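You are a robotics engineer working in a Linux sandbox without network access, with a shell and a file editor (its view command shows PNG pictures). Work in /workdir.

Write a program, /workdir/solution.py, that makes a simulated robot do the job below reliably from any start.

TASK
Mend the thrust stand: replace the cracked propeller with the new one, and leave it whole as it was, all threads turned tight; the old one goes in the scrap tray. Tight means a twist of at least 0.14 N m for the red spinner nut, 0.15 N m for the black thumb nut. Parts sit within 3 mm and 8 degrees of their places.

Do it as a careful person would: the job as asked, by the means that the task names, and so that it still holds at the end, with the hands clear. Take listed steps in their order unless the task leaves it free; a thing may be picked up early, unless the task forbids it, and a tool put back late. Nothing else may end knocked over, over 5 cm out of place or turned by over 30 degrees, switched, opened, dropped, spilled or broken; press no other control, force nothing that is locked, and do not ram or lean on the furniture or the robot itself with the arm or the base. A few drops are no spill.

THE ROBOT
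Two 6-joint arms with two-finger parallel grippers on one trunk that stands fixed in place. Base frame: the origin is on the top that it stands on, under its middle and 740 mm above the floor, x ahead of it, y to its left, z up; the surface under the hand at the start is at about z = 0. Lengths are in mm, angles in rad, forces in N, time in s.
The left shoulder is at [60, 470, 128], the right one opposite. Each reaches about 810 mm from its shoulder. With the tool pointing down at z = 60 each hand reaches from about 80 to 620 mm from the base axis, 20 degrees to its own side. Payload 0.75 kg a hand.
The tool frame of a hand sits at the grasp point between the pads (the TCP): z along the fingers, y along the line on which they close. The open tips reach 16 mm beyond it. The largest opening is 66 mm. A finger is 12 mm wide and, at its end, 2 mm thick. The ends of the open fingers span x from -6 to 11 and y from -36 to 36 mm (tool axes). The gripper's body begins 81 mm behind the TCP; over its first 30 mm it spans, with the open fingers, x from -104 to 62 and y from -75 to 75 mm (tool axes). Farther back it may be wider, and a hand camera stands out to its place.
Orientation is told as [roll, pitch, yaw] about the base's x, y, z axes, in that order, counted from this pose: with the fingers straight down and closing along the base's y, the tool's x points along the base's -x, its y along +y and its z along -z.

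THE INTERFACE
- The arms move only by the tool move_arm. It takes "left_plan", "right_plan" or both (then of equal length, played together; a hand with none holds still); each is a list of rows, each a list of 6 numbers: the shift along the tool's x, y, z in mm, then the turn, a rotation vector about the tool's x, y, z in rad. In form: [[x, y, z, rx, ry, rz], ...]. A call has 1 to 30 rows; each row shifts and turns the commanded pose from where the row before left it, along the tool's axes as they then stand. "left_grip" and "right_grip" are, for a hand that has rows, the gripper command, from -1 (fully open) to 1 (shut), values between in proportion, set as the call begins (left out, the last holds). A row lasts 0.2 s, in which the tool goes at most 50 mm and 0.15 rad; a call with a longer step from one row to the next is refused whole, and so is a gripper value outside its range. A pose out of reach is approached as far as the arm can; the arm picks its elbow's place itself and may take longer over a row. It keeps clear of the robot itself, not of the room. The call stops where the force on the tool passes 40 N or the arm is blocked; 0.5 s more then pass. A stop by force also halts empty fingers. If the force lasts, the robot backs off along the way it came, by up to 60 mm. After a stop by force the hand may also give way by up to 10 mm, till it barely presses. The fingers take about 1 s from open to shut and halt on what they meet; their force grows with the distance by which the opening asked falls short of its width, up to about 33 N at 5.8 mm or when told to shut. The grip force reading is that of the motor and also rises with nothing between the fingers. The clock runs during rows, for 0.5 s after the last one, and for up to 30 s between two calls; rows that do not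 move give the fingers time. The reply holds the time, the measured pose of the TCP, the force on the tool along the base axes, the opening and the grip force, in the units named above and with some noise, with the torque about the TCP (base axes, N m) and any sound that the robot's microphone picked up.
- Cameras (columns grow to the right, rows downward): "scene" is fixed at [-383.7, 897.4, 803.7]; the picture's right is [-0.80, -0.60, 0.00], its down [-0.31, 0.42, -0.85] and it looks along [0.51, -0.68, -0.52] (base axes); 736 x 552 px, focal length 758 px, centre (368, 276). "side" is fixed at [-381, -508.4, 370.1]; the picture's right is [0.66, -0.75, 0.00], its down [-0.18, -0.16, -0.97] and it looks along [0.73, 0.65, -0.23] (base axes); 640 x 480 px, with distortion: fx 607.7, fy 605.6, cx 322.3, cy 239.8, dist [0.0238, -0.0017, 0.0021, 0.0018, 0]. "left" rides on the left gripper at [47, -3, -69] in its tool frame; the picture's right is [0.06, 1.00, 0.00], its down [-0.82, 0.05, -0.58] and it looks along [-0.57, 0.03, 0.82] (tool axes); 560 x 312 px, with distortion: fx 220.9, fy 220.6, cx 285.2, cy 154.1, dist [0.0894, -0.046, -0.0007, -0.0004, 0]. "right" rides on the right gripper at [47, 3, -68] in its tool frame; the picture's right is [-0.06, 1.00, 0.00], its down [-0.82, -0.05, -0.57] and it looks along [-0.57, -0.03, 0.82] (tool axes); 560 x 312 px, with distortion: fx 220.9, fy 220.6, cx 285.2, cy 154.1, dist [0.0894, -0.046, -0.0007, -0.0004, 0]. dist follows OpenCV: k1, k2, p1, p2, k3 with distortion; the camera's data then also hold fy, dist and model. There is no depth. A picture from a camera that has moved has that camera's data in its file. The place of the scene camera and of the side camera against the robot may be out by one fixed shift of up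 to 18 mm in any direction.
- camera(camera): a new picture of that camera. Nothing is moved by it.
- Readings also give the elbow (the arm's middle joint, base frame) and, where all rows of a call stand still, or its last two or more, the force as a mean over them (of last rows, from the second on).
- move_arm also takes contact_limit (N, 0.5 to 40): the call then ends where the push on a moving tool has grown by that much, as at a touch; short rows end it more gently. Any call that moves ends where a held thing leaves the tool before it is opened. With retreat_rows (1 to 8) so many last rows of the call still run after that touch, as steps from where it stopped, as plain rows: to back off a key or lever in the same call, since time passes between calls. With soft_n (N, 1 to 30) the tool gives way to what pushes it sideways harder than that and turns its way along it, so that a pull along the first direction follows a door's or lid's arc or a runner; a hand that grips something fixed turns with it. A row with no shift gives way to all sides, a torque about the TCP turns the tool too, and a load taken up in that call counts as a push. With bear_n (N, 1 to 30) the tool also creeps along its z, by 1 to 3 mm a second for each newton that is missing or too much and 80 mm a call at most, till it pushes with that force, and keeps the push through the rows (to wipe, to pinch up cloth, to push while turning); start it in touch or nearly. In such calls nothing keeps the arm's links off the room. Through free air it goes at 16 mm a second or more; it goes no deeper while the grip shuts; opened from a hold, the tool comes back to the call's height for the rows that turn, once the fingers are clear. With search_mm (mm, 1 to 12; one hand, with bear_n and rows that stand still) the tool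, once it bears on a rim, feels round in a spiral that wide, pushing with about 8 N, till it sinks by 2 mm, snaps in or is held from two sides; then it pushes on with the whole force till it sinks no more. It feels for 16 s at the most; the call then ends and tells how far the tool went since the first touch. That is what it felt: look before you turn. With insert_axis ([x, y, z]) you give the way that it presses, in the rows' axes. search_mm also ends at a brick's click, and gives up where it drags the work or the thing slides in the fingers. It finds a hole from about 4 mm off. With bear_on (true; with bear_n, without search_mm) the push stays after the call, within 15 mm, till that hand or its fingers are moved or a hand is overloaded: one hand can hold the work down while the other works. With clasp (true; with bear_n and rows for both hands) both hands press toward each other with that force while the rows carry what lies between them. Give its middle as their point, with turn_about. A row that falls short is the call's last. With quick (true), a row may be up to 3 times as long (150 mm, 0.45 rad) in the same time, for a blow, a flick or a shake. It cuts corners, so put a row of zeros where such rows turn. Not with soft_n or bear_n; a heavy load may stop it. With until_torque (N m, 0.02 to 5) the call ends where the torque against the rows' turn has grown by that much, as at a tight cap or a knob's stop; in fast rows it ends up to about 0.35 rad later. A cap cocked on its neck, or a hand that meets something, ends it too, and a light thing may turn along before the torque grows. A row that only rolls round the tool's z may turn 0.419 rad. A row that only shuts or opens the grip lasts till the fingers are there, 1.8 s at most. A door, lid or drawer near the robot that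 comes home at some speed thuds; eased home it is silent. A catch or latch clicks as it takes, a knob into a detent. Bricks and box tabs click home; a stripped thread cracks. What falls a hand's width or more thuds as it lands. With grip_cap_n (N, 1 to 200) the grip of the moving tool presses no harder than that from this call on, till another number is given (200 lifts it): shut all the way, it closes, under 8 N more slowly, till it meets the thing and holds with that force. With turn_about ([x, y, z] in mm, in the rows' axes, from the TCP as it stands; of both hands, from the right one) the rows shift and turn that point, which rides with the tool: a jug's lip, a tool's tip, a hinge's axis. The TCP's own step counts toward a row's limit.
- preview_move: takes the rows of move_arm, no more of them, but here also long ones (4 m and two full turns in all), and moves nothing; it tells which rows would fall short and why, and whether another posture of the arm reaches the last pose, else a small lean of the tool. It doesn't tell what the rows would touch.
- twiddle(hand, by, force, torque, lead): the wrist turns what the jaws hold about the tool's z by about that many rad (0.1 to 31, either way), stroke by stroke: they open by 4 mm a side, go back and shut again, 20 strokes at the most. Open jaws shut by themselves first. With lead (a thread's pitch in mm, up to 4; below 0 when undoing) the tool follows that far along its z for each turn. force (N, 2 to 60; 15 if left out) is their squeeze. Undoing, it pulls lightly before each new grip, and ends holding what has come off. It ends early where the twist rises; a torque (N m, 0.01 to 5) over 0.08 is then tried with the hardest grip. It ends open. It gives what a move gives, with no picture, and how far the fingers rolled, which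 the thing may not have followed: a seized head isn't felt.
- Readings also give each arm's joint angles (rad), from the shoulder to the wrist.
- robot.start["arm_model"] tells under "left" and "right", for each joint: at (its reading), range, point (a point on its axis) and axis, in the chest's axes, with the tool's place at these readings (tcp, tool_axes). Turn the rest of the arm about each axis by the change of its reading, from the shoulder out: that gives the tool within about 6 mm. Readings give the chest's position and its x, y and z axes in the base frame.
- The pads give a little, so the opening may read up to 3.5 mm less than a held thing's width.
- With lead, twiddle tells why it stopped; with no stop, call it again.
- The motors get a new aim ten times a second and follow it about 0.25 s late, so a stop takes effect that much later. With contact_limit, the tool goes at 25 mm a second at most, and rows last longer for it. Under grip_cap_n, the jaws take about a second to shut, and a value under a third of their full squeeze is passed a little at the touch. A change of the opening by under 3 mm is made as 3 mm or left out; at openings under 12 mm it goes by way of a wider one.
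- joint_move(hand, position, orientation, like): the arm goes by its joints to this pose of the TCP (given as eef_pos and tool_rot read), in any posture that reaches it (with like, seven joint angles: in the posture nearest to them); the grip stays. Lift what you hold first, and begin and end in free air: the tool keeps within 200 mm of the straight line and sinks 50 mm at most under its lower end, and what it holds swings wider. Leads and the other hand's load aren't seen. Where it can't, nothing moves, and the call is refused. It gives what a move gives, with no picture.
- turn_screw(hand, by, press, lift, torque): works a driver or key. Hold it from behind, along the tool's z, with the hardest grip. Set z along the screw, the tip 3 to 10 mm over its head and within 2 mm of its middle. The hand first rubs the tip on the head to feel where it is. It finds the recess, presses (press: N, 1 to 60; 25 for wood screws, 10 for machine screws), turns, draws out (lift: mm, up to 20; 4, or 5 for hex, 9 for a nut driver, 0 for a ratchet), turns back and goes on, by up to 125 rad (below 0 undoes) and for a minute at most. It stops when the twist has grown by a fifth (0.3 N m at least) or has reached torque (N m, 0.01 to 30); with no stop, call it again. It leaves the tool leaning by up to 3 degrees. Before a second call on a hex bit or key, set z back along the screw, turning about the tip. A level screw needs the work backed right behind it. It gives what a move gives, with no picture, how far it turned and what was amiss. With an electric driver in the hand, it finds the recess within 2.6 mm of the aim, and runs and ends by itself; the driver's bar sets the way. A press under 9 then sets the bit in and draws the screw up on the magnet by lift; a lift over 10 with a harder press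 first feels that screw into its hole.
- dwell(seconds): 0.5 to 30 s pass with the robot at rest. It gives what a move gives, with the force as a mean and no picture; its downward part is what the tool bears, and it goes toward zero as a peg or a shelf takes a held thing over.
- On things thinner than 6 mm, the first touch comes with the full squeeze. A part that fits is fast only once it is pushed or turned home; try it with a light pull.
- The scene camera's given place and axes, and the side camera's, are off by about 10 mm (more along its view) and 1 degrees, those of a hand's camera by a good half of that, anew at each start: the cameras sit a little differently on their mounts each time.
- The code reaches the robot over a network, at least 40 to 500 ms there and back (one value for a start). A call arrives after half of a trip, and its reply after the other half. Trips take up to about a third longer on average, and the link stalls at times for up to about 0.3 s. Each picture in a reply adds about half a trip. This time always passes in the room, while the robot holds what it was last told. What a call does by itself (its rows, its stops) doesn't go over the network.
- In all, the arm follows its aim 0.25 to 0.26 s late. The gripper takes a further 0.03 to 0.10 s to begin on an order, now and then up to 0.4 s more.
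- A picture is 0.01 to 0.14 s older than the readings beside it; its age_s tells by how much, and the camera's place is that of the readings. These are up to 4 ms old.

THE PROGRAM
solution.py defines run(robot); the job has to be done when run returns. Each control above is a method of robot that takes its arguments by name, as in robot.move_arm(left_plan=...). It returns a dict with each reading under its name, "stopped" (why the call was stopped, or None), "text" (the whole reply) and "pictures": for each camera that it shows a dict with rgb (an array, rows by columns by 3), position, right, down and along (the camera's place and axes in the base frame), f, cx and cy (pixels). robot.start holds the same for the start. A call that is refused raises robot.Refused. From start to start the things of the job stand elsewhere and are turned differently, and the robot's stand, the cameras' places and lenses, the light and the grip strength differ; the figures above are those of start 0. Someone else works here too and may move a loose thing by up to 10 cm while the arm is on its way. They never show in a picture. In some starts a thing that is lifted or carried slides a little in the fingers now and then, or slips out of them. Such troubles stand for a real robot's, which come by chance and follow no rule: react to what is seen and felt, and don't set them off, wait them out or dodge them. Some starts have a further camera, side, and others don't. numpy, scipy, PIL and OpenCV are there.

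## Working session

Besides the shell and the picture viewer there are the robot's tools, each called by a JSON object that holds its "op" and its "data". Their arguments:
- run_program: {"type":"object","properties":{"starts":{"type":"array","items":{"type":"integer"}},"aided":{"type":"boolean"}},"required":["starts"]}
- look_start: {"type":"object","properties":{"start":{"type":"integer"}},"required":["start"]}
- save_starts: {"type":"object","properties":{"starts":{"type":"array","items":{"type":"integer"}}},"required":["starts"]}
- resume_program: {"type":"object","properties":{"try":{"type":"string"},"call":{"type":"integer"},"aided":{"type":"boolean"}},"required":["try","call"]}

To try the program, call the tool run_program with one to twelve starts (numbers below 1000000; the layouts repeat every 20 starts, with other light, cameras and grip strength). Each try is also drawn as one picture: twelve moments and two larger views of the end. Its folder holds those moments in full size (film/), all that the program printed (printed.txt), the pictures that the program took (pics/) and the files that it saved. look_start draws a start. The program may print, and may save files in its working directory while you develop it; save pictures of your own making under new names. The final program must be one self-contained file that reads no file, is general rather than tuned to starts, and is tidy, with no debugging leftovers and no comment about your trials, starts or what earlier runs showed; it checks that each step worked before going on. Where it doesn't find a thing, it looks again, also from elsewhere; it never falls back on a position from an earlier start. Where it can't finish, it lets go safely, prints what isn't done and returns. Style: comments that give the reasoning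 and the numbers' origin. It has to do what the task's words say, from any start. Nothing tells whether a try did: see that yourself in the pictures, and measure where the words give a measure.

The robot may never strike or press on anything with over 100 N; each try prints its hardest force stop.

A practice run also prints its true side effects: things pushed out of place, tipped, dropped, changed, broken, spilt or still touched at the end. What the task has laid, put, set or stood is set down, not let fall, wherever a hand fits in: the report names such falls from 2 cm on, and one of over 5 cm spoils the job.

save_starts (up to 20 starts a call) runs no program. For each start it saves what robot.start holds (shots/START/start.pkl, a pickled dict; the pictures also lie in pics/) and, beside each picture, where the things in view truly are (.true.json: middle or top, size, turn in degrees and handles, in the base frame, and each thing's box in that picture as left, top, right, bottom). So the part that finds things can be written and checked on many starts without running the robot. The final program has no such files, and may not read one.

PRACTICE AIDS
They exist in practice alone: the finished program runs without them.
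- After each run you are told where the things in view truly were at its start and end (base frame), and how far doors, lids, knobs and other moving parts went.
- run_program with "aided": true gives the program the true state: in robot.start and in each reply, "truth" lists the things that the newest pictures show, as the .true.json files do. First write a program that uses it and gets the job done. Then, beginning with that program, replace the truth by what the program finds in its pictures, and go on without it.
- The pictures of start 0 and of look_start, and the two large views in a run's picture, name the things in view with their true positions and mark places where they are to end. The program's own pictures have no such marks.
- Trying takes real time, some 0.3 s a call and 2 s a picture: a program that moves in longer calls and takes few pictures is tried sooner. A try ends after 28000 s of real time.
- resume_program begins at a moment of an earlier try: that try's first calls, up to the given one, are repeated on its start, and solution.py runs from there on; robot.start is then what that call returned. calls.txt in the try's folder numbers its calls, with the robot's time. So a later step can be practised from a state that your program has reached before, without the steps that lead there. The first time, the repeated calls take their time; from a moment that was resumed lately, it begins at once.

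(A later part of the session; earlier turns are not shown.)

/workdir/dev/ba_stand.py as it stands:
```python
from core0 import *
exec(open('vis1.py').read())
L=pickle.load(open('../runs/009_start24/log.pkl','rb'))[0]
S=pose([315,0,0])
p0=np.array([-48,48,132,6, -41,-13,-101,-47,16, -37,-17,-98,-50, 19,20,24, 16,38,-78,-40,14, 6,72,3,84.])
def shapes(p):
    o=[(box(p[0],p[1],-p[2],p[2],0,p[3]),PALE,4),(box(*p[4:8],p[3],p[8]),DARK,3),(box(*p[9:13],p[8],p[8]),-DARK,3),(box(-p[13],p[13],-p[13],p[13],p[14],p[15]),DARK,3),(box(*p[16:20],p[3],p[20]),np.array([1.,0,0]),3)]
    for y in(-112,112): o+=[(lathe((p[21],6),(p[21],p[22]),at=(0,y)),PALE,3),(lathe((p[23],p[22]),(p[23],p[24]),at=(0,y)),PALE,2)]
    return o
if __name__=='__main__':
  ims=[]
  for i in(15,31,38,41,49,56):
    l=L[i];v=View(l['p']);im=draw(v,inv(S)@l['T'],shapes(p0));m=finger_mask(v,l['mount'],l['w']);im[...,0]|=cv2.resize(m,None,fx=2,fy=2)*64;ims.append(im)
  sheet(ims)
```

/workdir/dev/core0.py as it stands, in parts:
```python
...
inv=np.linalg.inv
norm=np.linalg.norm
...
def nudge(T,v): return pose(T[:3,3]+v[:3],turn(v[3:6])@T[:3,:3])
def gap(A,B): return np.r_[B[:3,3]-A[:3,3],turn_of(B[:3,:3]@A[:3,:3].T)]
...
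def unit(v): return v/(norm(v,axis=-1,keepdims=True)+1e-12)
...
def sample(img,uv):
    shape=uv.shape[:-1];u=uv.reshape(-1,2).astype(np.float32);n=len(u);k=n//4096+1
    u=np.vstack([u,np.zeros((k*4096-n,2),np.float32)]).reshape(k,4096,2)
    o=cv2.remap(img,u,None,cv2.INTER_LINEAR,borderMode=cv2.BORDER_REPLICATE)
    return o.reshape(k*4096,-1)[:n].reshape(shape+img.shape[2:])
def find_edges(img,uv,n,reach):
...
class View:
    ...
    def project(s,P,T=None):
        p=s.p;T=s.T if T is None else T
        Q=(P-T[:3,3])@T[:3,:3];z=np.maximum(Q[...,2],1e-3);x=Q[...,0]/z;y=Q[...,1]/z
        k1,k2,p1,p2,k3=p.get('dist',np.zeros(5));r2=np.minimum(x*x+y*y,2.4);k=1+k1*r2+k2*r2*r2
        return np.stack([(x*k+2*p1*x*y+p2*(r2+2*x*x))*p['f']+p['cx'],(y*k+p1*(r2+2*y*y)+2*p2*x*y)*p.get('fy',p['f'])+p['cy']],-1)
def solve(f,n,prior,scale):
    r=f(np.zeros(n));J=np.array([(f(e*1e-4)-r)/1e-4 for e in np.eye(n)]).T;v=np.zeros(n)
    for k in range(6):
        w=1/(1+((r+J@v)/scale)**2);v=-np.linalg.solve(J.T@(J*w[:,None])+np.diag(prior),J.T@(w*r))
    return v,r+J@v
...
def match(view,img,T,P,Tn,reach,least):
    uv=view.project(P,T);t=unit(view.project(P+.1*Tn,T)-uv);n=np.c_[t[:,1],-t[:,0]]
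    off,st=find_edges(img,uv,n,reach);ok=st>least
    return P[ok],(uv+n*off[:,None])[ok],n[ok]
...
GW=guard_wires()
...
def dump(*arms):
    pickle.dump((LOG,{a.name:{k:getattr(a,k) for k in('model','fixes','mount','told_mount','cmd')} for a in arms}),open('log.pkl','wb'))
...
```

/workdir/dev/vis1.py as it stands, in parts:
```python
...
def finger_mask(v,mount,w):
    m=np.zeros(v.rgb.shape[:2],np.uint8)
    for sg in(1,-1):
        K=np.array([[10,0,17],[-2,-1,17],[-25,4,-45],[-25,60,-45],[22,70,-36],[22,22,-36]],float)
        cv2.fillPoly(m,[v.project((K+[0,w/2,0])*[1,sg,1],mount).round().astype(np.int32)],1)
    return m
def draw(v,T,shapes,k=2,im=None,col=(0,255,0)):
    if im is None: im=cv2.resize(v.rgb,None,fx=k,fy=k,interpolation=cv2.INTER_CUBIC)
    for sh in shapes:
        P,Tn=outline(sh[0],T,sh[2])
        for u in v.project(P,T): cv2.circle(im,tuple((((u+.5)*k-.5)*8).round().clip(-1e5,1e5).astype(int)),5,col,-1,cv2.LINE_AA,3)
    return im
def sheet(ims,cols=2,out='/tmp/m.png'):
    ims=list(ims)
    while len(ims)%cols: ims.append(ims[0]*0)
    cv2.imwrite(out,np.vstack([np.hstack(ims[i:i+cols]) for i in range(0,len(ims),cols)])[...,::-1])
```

View /tmp/m.png

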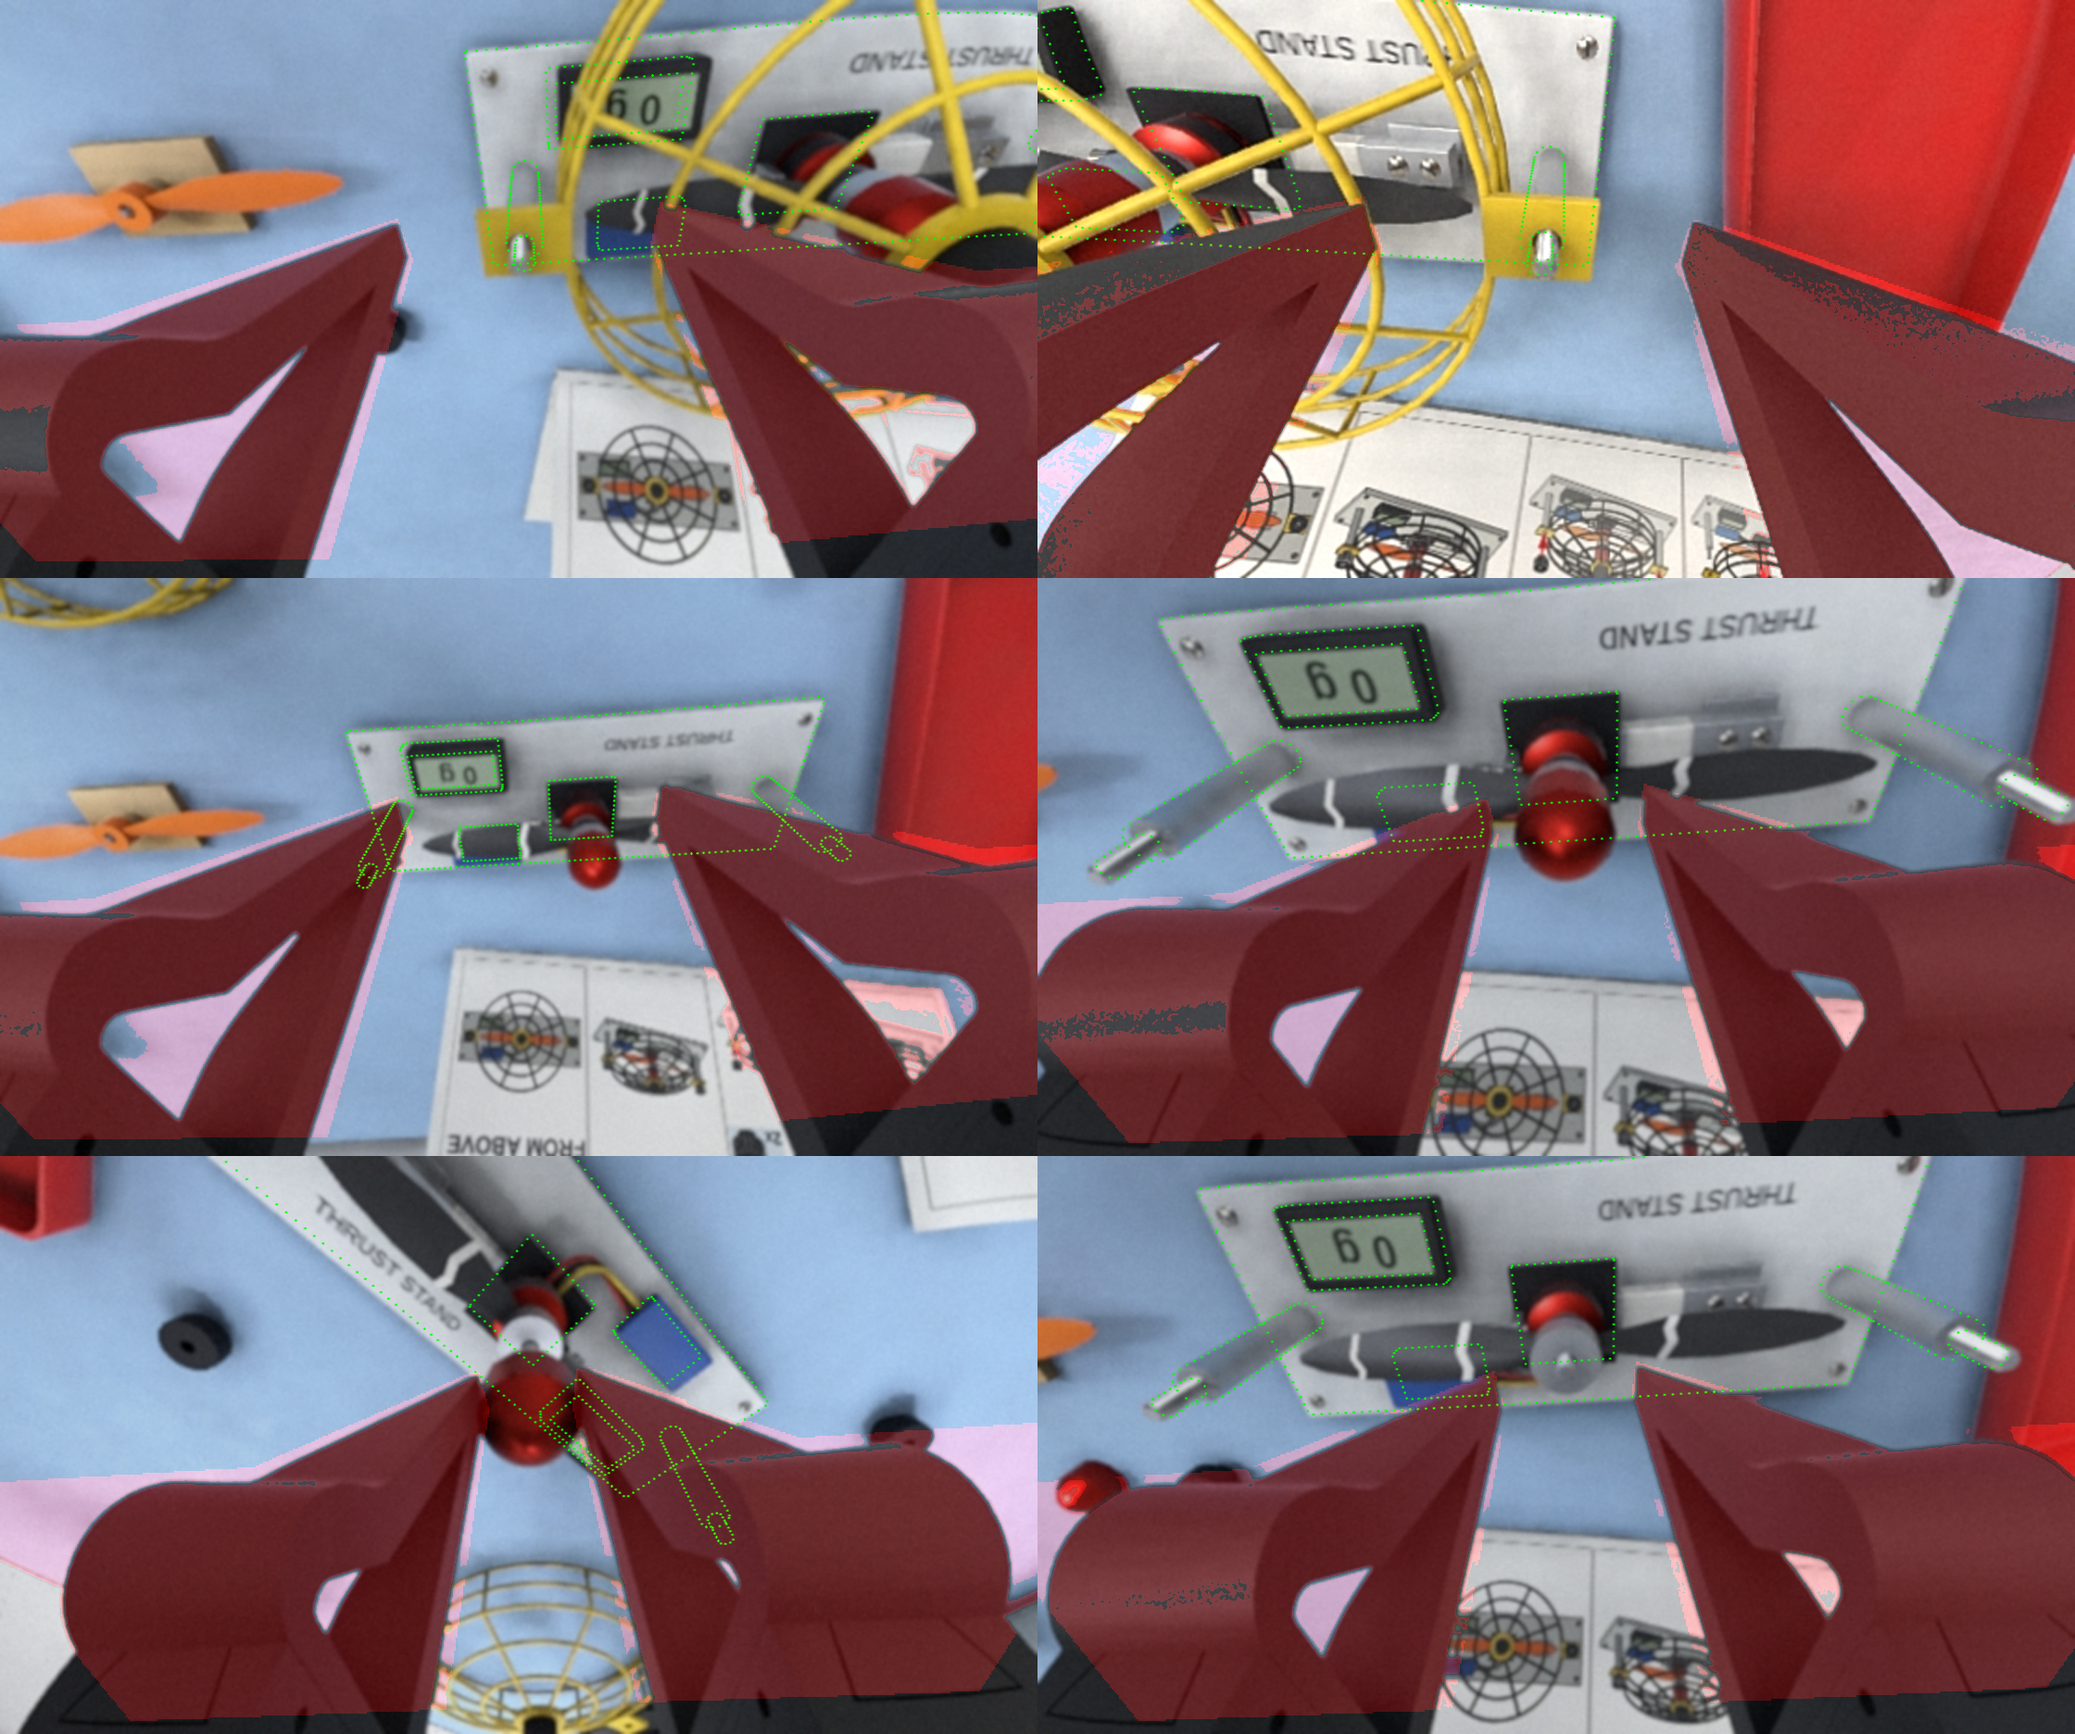

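```bash
cd /workdir/dev; export OMP_NUM_THREADS=1 OPENBLAS_NUM_THREADS=1; python3 -c "
import pickle
D=pickle.load(open('D2.pkl','rb'));print(type(D),len(D));d=D[0];print(type(d), d.keys() if isinstance(d,dict) else [type(x) for x in d])
"; sed -n 1,60p guard2.py
```

```text
<class 'list'> 174
<class 'list'> [<class 'str'>, <class 'str'>, <class 'tuple'>, <class 'dict'>, <class 'dict'>, <class 'numpy.ndarray'>, <class 'numpy.ndarray'>]
from lib import *
from fitguard import fit as icp
def model(g):
    P=[];Tn=[]
    r1,z1,r2,z2,r3,z3,z4,z5,r0,z0,wr=g
    for r,z,n in((r1,z1,6),(r2,z2,8),(r3,z3,10),(r3,z4,10),(r3,z5,10)):
        a=np.radians((22.5+45*(np.arange(8)[:,None]+np.linspace(.12,.88,n))).ravel())
        P.append(np.c_[r*np.cos(a),r*np.sin(a),z+0*a]);Tn.append(np.c_[-np.sin(a),np.cos(a),0*a])
    for a in np.radians(22.5+45*np.arange(8)):
        K=np.array([[r*np.cos(a),r*np.sin(a),z] for r,z in((r0,z0),(r1,z1),(r2,z2),(r3,z3),(r3,z5))])
        for A,B in zip(K,K[1:]):
            t=np.linspace(.2,.8,6)[:,None];P.append(A+t*(B-A));Tn.append(0*t+(B-A)/np.linalg.norm(B-A))
    return np.vstack(P),np.vstack(Tn)
def wires(g,T):
    P,Tn=model(g);o=np.cross(Tn,P-T[:3,3]);o/=np.linalg.norm(o,axis=1)[:,None]
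    return np.vstack([P+g[-1]*o,P-g[-1]*o]),np.vstack([Tn,-Tn])
def yl(p):
    c=p['rgb'].astype(np.float32);return np.clip((c[...,:2].min(2)-c[...,2])/(c.max(2)+30)*2,0,1)
def meas(p,Y,T,g,reach):
    P,Tn=wires(g,T);uv=proj(p,T,P);t=proj(p,T,P+.1*Tn)-uv;t/=np.linalg.norm(t,axis=1)[:,None]+1e-9
    n=np.c_[-t[:,1],t[:,0]];off,st=edges(Y,uv,n,reach);ok=st>.4
    return ok,(uv+n*off[:,None])[ok],n[ok]
def fit(p,Y,T,g,reaches):
    for reach in reaches:
        ok,q,n=meas(p,Y,T,g,reach);P=wires(g,T)[0][ok]
        f=lambda v:((proj(p,T@exp6(v),P)-q)*n).sum(1)
        r=f(np.zeros(6));J=np.array([(f(e*1e-4)-r)/1e-4 for e in np.eye(6)]).T;v=np.zeros(6)
        for k in range(6):
            wt=1/(1+((r+J@v)/(reach/4))**2);v=-np.linalg.solve(J.T@(J*wt[:,None])+np.diag([.02]*3+[2e2]*3)*reach**2,J.T@(wt*r))
        T=T@exp6(v)
    r=r+J@v
    return T,np.exp(-r**2).sum(),np.median(abs(r))
if __name__=='__main__':
    D=pickle.load(open('D1.pkl','rb'))
    g=np.array([44,93,71,83,98,73,54.7,36.5,19,102,1.5])
    Ys=[yl(d[4]) for d in D]
    for it in range(5):
        H=np.zeros((11,11));b=np.zeros(11)
        E={}
        for d in D: E.setdefault((d[0],d[1]),[]).append(log6(inv(camT(d[4]))@T_(p=(315,0,0))@d[6]))
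        sc=[]
        for d,Y in zip(D,Ys):
            p,pts,T=d[4:]
            T2=T_(p=(-315,0,0))@camT(p)@exp6(np.median(E[d[0],d[1]],0))
            c=[fit(p,Y,T,g,[4,3,2,2])]+[fit(p,Y,T2@exp6(np.random.randn(6)*[2,2,2,.01,.01,.01]),g,[12,10,8,6,4,3,2,2]) for k in range(2 if it<3 else 0)]
            T,s,md=max(c,key=lambda c:c[1]);d[6]=T;sc.append(md)
            ok,q,n=meas(p,Y,T,g,2)
            f=lambda v:((proj(p,T@exp6(v[:6]),wires(g+v[6:],T)[0][ok])-q)*n).sum(1)
            r=f(np.zeros(17));J=np.array([(f(e*1e-4)-r)/1e-4 for e in np.eye(17)]).T
            wt=1/np.sqrt(1+(r/.5)**2);J*=wt[:,None]
            Q=J[:,6:]-J[:,:6]@np.linalg.lstsq(J[:,:6],J[:,6:],rcond=None)[0]
            H+=Q.T@Q;b+=Q.T@(r*wt)
        H[4,4]+=1e12;H[7,7]+=1e12;H[8,8]+=1e12
        g=g-np.linalg.solve(H,b);print(g,np.percentile(sc,[10,50,90,100]))
    pickle.dump(D,open('D2.pkl','wb'))
```

```bash
cd /workdir/dev; export OMP_NUM_THREADS=1 OPENBLAS_NUM_THREADS=1; cat > ba2.py <<'E'
from ba_stand import *
D=pickle.load(open('D2.pkl','rb'))
V=[]
for d in D[::2]:
    v=View(d[4]);v.T=d[6];v.g=True;v.mask=np.zeros((312,560),np.uint8);v.mask[150:]=v.bright[150:]<90;V.append(v)
for i,l in enumerate(L):
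    if i in(12,13,14,28,29,30,37,52,53): continue
    v=View(l['p']);v.T=inv(S)@l['T'];v.g=i<24;v.mask=finger_mask(v,l['mount'],l['w']);V.append(v)
for v in V:
    v.mask=cv2.dilate(v.mask|(v.yellow>.3).astype(np.uint8),np.ones((7,7),np.uint8));v.c=v.rgb.astype(np.float32)/np.median(v.bright[:130])
def outl(Vx,T,step):
    rays=Vx-T[:3,3];z=unit(unit(rays).mean(0));y=unit(np.cross(z,T[:3,0]));x=np.cross(y,z)
    flat=rays@np.c_[x,y]/np.maximum(rays@z,1)[:,None]
    h=cv2.convexHull((flat*1000).astype(np.float32),returnPoints=False)[:,0];K=Vx[h];Dd=np.roll(K,-1,0)-K
    s=np.r_[0,np.cumsum(norm(Dd,axis=1))];t=np.arange(step/2,s[-1],step);i=np.searchsorted(s,t)-1
    return h[i],np.roll(h,-1)[i],((t-s[i])/np.diff(s)[i])[:,None]
p=p0.copy();p[4:13]=[-41,-14,-97,-44,20,-37,-18,-94,-48];p[24]=87
for it,reach in enumerate((5,5,4,4,3,3,2,2,2,2)):
    n=len(p);H=np.zeros((n,n));b=np.zeros(n);rs={};keep=[]
    for v in V:
        M=[]
        for k,(Vx,ch,step) in enumerate(shapes(p)):
            a,bb,t=outl(Vx,v.T,step);P=Vx[a]*(1-t)+Vx[bb]*t;Tn=unit(Vx[bb]-Vx[a])
            uv=v.project(P,v.T);tt=unit(v.project(P+.1*Tn,v.T)-uv);nn=np.c_[tt[:,1],-tt[:,0]]
            off,st=find_edges((v.c@ch).astype(np.float32),uv,nn,reach);ok=(st>(.06 if ch is PALE else .12))&(sample(v.mask,uv)==0)
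            M.append((a[ok],bb[ok],t[ok],(uv+nn*off[:,None])[ok],nn[ok]))
        if v.g:
            P,Tn=GW;o=1.53*unit(np.cross(Tn,P-v.T[:3,3]));G=match(v,v.yellow,v.T,np.vstack([P+o,P-o]),np.vstack([-Tn,Tn]),reach,.4)
        def f(d):
            T=nudge(v.T,d[:6]);r=[((v.project(sh[0][a]*(1-t)+sh[0][bb]*t,T)-q)*nn).sum(1) for sh,(a,bb,t,q,nn) in zip(shapes(p+d[6:]),M)]
            if v.g: r.append(((v.project(G[0],T)-G[1])*G[2]).sum(1))
            return r
        r0=f(np.zeros(6+n))
        for k,r in enumerate(r0): rs.setdefault(k,[]).extend(r)
        r=np.concatenate(r0);J=np.array([(np.concatenate(f(e*1e-4))-r)/1e-4 for e in np.eye(6+n)]).T
        w=1/np.sqrt(1+(r/(reach/4))**2);J*=w[:,None];r=r*w
        A=J[:,:6];Ai=np.linalg.inv(A.T@A+np.diag([.1]*3+[1e3]*3))@A.T;Q=J[:,6:]-A@Ai@J[:,6:]
        H+=Q.T@Q;b+=Q.T@r;keep.append((Ai@r,Ai@J[:,6:]))
    H+=np.eye(n)*3
    dp=-np.linalg.solve(H,b);p=p+dp
    for v,(a,B) in zip(V,keep): v.T=nudge(v.T,-(a+B@dp))
    print(p);
print([(len(r),np.median(np.abs(r)).round(2)) for r in rs.values()])
pickle.dump(p,open('pstand.pkl','wb'))
for v,l in zip(V[-17:],[l for i,l in enumerate(L) if i>37 and i not in(52,53)]): print(gap(inv(S)@l['T']@inv(l['mount']),v.T@inv(l['mount']))*[1,1,1,57,57,57])
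sheet([draw(v,v.T,shapes(p)) for v in (V[-1],V[-6],V[-14],V[-16])])
E
time python3 ba2.py
```

```text
[-48.48  48.74 131.75   7.15 -41.66 -14.27 -96.44 -43.58  23.4  -37.4  -18.66 -93.   -47.41  19.62  23.13  24.83  16.87  41.76 -79.51 -39.52  14.48   5.82  70.76   3.04
  86.82]
[-48.53  48.77 131.69   7.48 -41.75 -14.39 -96.29 -43.43  23.97 -37.49 -18.77 -92.76 -47.34  19.83  24.26  25.59  17.53  41.94 -82.81 -39.33  15.01   5.81  70.57   3.05
  86.91]
[-48.53  48.75 131.67   7.57 -41.74 -14.42 -96.25 -43.41  24.1  -37.51 -18.81 -92.67 -47.33  19.82  24.32  25.87  17.97  41.93 -84.18 -39.32  15.09   5.81  70.51   3.01
  86.98]
[-48.52  48.76 131.66   7.59 -41.73 -14.42 -96.24 -43.4   24.15 -37.52 -18.82 -92.64 -47.34  19.81  24.36  25.92  18.16  41.94 -84.39 -39.39  15.06   5.81  70.49   3.01
  87.01]
[-48.52  48.75 131.66   7.57 -41.72 -14.42 -96.24 -43.41  24.16 -37.53 -18.82 -92.64 -47.34  19.8   24.26  25.91  18.26  41.95 -84.42 -39.42  15.04   5.82  70.46   2.99
  87.02]
[-48.51  48.75 131.66   7.57 -41.72 -14.42 -96.24 -43.41  24.16 -37.53 -18.82 -92.63 -47.34  19.8   24.21  25.91  18.33  41.95 -84.44 -39.43  15.03   5.82  70.44   2.98
  87.03]
[-48.52  48.75 131.66   7.52 -41.72 -14.42 -96.24 -43.42  24.16 -37.53 -18.81 -92.64 -47.35  19.79  24.09  25.9   18.39  41.96 -84.44 -39.45  15.01   5.82  70.42   2.97
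  87.02]
[-48.52  48.75 131.67   7.49 -41.72 -14.42 -96.24 -43.44  24.15 -37.53 -18.81 -92.64 -47.35  19.78  24.02  25.9   18.43  41.96 -84.44 -39.45  14.99   5.82  70.37   2.97
  87.02]
[-48.53  48.74 131.67   7.49 -41.72 -14.42 -96.24 -43.44  24.14 -37.53 -18.81 -92.65 -47.36  19.78  23.98  25.91  18.46  41.96 -84.44 -39.45  14.99   5.82  70.33   2.97
  87.01]
[-48.53  48.74 131.67   7.48 -41.72 -14.42 -96.24 -43.44  24.14 -37.53 -18.81 -92.65 -47.36  19.78  23.96  25.91  18.49  41.96 -84.44 -39.45  14.98   5.82  70.31   2.97
  87.01]
[(6813, np.float64(0.18)), (2750, np.float64(0.24)), (1720, np.float64(0.17)), (1914, np.float64(0.19)), (1554, np.float64(0.25)), (195, np.float64(0.35)), (120, np.float64(0.23)), (178, np.float64(0.4)), (60, np.float64(0.27)), (34372, np.float64(0.32))]
[-0.75  0.04  0.16 -0.12 -0.21  0.16]
[ 1.28  0.05 -0.14 -0.04  0.36 -0.03]
[ 0.77  0.19  0.16 -0.08  0.33 -0.11]
[ 0.35  0.39  0.24 -0.15  0.33 -0.2 ]
[ 1.33  0.15 -0.45 -0.14  0.06 -0.78]
[ 0.86 -0.02 -0.04  0.07 -0.27 -0.72]
[ 0.46  0.11 -0.29  0.13 -0.52 -0.84]
[ 0.5  -0.17 -0.25  0.32 -0.55 -0.74]
[ 0.78  0.06 -0.58  0.03 -0.31 -0.61]
[ 1.23  0.14 -0.67 -0.22  0.05 -0.68]
[ 1.18  0.15 -0.18 -0.26  0.01 -0.65]
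[ 1.77  0.36 -0.88 -0.41  0.17 -0.06]
[ 0.97  0.09 -0.12 -0.08  0.37 -0.09]
[ 1.44  0.16  0.48 -0.07  0.8  -0.  ]
[-0.31  0.67  0.36 -0.17 -0.13  0.08]
[-0.25  0.27  0.48 -0.14  0.08 -0.06]
[ 0.47  0.24 -0.   -0.08  0.32 -0.13]
real	0m34.394s
user	0m33.831s
sys	0m0.492s
```

View /tmp/m.png

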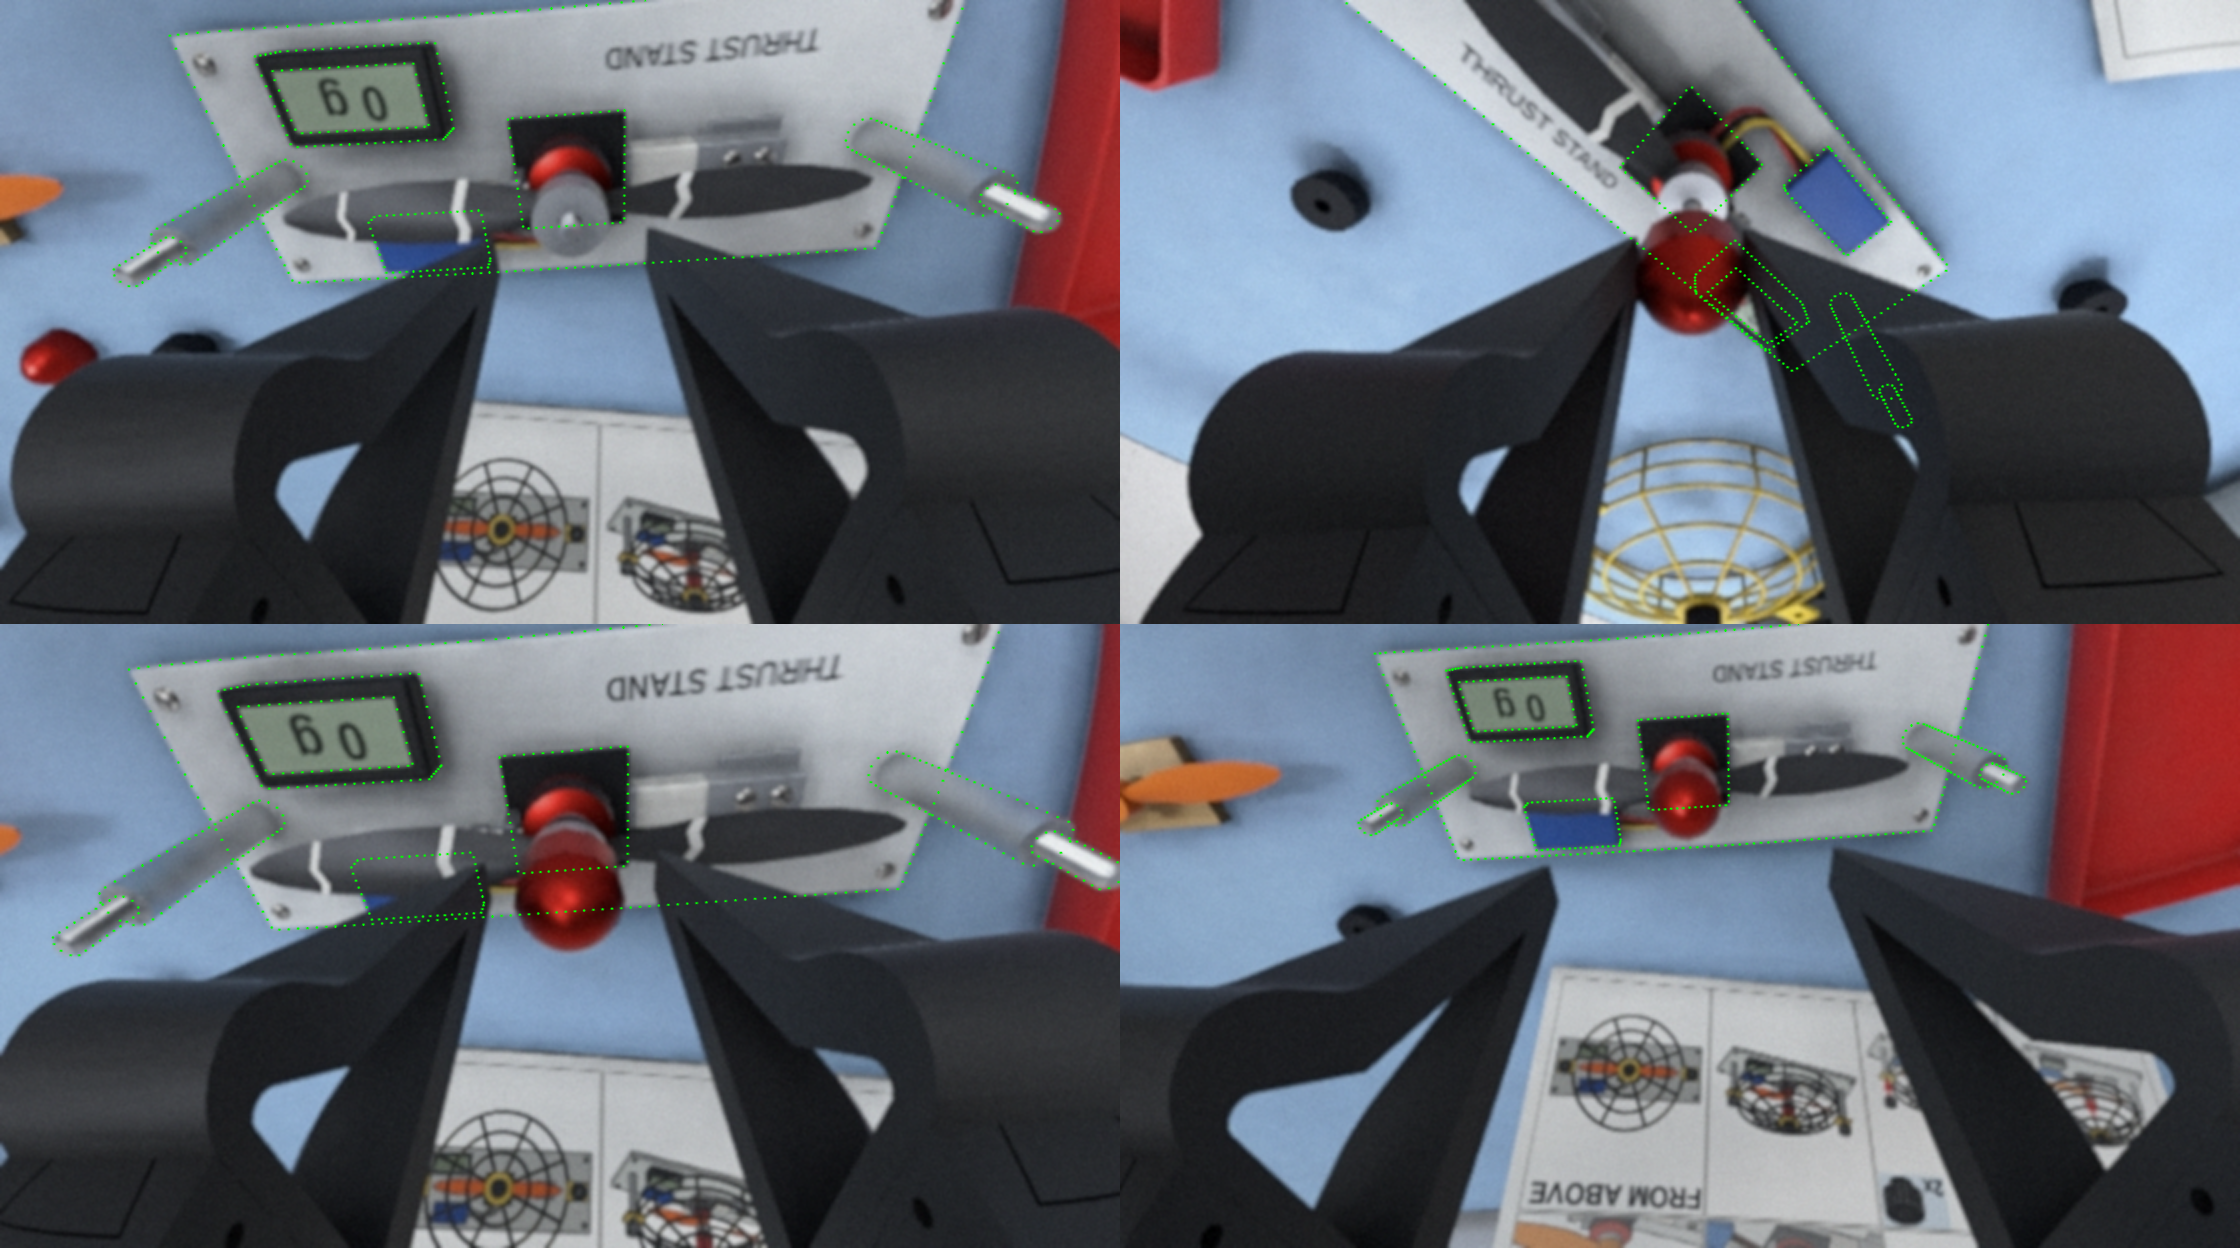

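```bash
cd /workdir/dev; export OMP_NUM_THREADS=1 OPENBLAS_NUM_THREADS=1; cat > crop.py <<'E'
from ba_stand import *
def crop(v,T,c,half=22,n=360):
    z=unit(np.array(c,float)-T[:3,3]);x=unit(np.cross(z,[0,0,1.]));y=np.cross(z,x);s=np.linspace(-half,half,n)
    P=c+s[None,:,None]*x+s[:,None,None]*y
    im=cv2.remap(v.rgb,v.project(P,T).astype(np.float32),None,cv2.INTER_CUBIC);im=(255*(im/255.)**.6).astype(np.uint8)
    cv2.putText(im,'%.0f deg %.0f'%(np.degrees(np.arccos(-z[2])),norm(c-T[:3,3])),(3,14),0,.5,(0,255,0));return im
if __name__=='__main__':
  ims=[]
  for i,c,h in[(52,(401,-198,9),22),(53,(401,-198,9),22),(49,(192,96,9),22),(14,(401,-198,9),22),(33,(315,112,80),22),(56,(399,-267,13),22),(53,(399,-267,13),22),(38,(315,0,70),35),(15,(315,0,70),35),(55,(315,0,60),30),(54,(315,0,60),30),(15,(315,-275,23),22),(2,(315,-275,23),22),(11,(315,-275,23),100),(38,(315,-275,23),100),(0,(315,-112,83),22),(16,(315,112,83),22),(31,(315,112,80),22),(31,(315,0,60),35),(17,(315,0,65),35)]:
    ims.append(crop(View(L[i]['p']),L[i]['T'],np.array(c,float),h))
  sheet(ims,5,'/tmp/m1.png')
E
python3 crop.py; cat > lay.py <<'E'
import json,glob,numpy as np,cv2
ims=[]
for s in range(20):
    th={}
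    for f in glob.glob(f'../shots/{s}/pics/*.true.json'):
        j=json.load(open(f));j=j if isinstance(j,list) else j.get('things',j)
        for t in j:
            if 'centre' in t: th[t['name']+str(t['centre'])]=t
    im=np.full((330,560,3),255,np.uint8);k=.4;px=lambda p:(int(280-p[1]*k),int(290-p[0]*k))
    for c,r in(((0,0),55),((60,470),105),((60,-470),105)): cv2.circle(im,px(c),int(r*k),(0,0,0),-1)
    for y in(470,-470): cv2.circle(im,px((60,y)),int(570*k),(200,200,200),1)
    for t in th.values():
        a=np.radians(t['yaw']);R=np.array([[np.cos(a),np.sin(a)],[-np.sin(a),np.cos(a)]])
        K=np.array([[1,1],[1,-1],[-1,-1],[-1,1]])*t['size'][:2]/2@R+t['centre'][:2]
        cv2.polylines(im,[np.array([px(p) for p in K])],True,(0,0,255) if t['foot_top_z'][1]>125 else (200,0,0),1)
        if 'leaf' in t['name'] or 'supp' in t['name'] or 'log' in t['name']: cv2.putText(im,'%d'%t['foot_top_z'][1],px(t['centre']),0,.4,(0,0,0))
    cv2.putText(im,str(s),(5,20),0,.7,(0,0,0));im[0]=0;im[:,0]=0;ims.append(im)
cv2.imwrite('/tmp/m2.png',np.vstack([np.hstack(ims[i:i+4]) for i in range(0,20,4)]))
print({t['name'] for t in th.values()})
E
python3 lay.py
```

```text
{'propeller washer', 'scrap tray', 'thrust stand leaflet', 'new propeller', 'yellow wire guard', 'cracked propeller', 'red spinner nut', 'black thumb nut'}
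```

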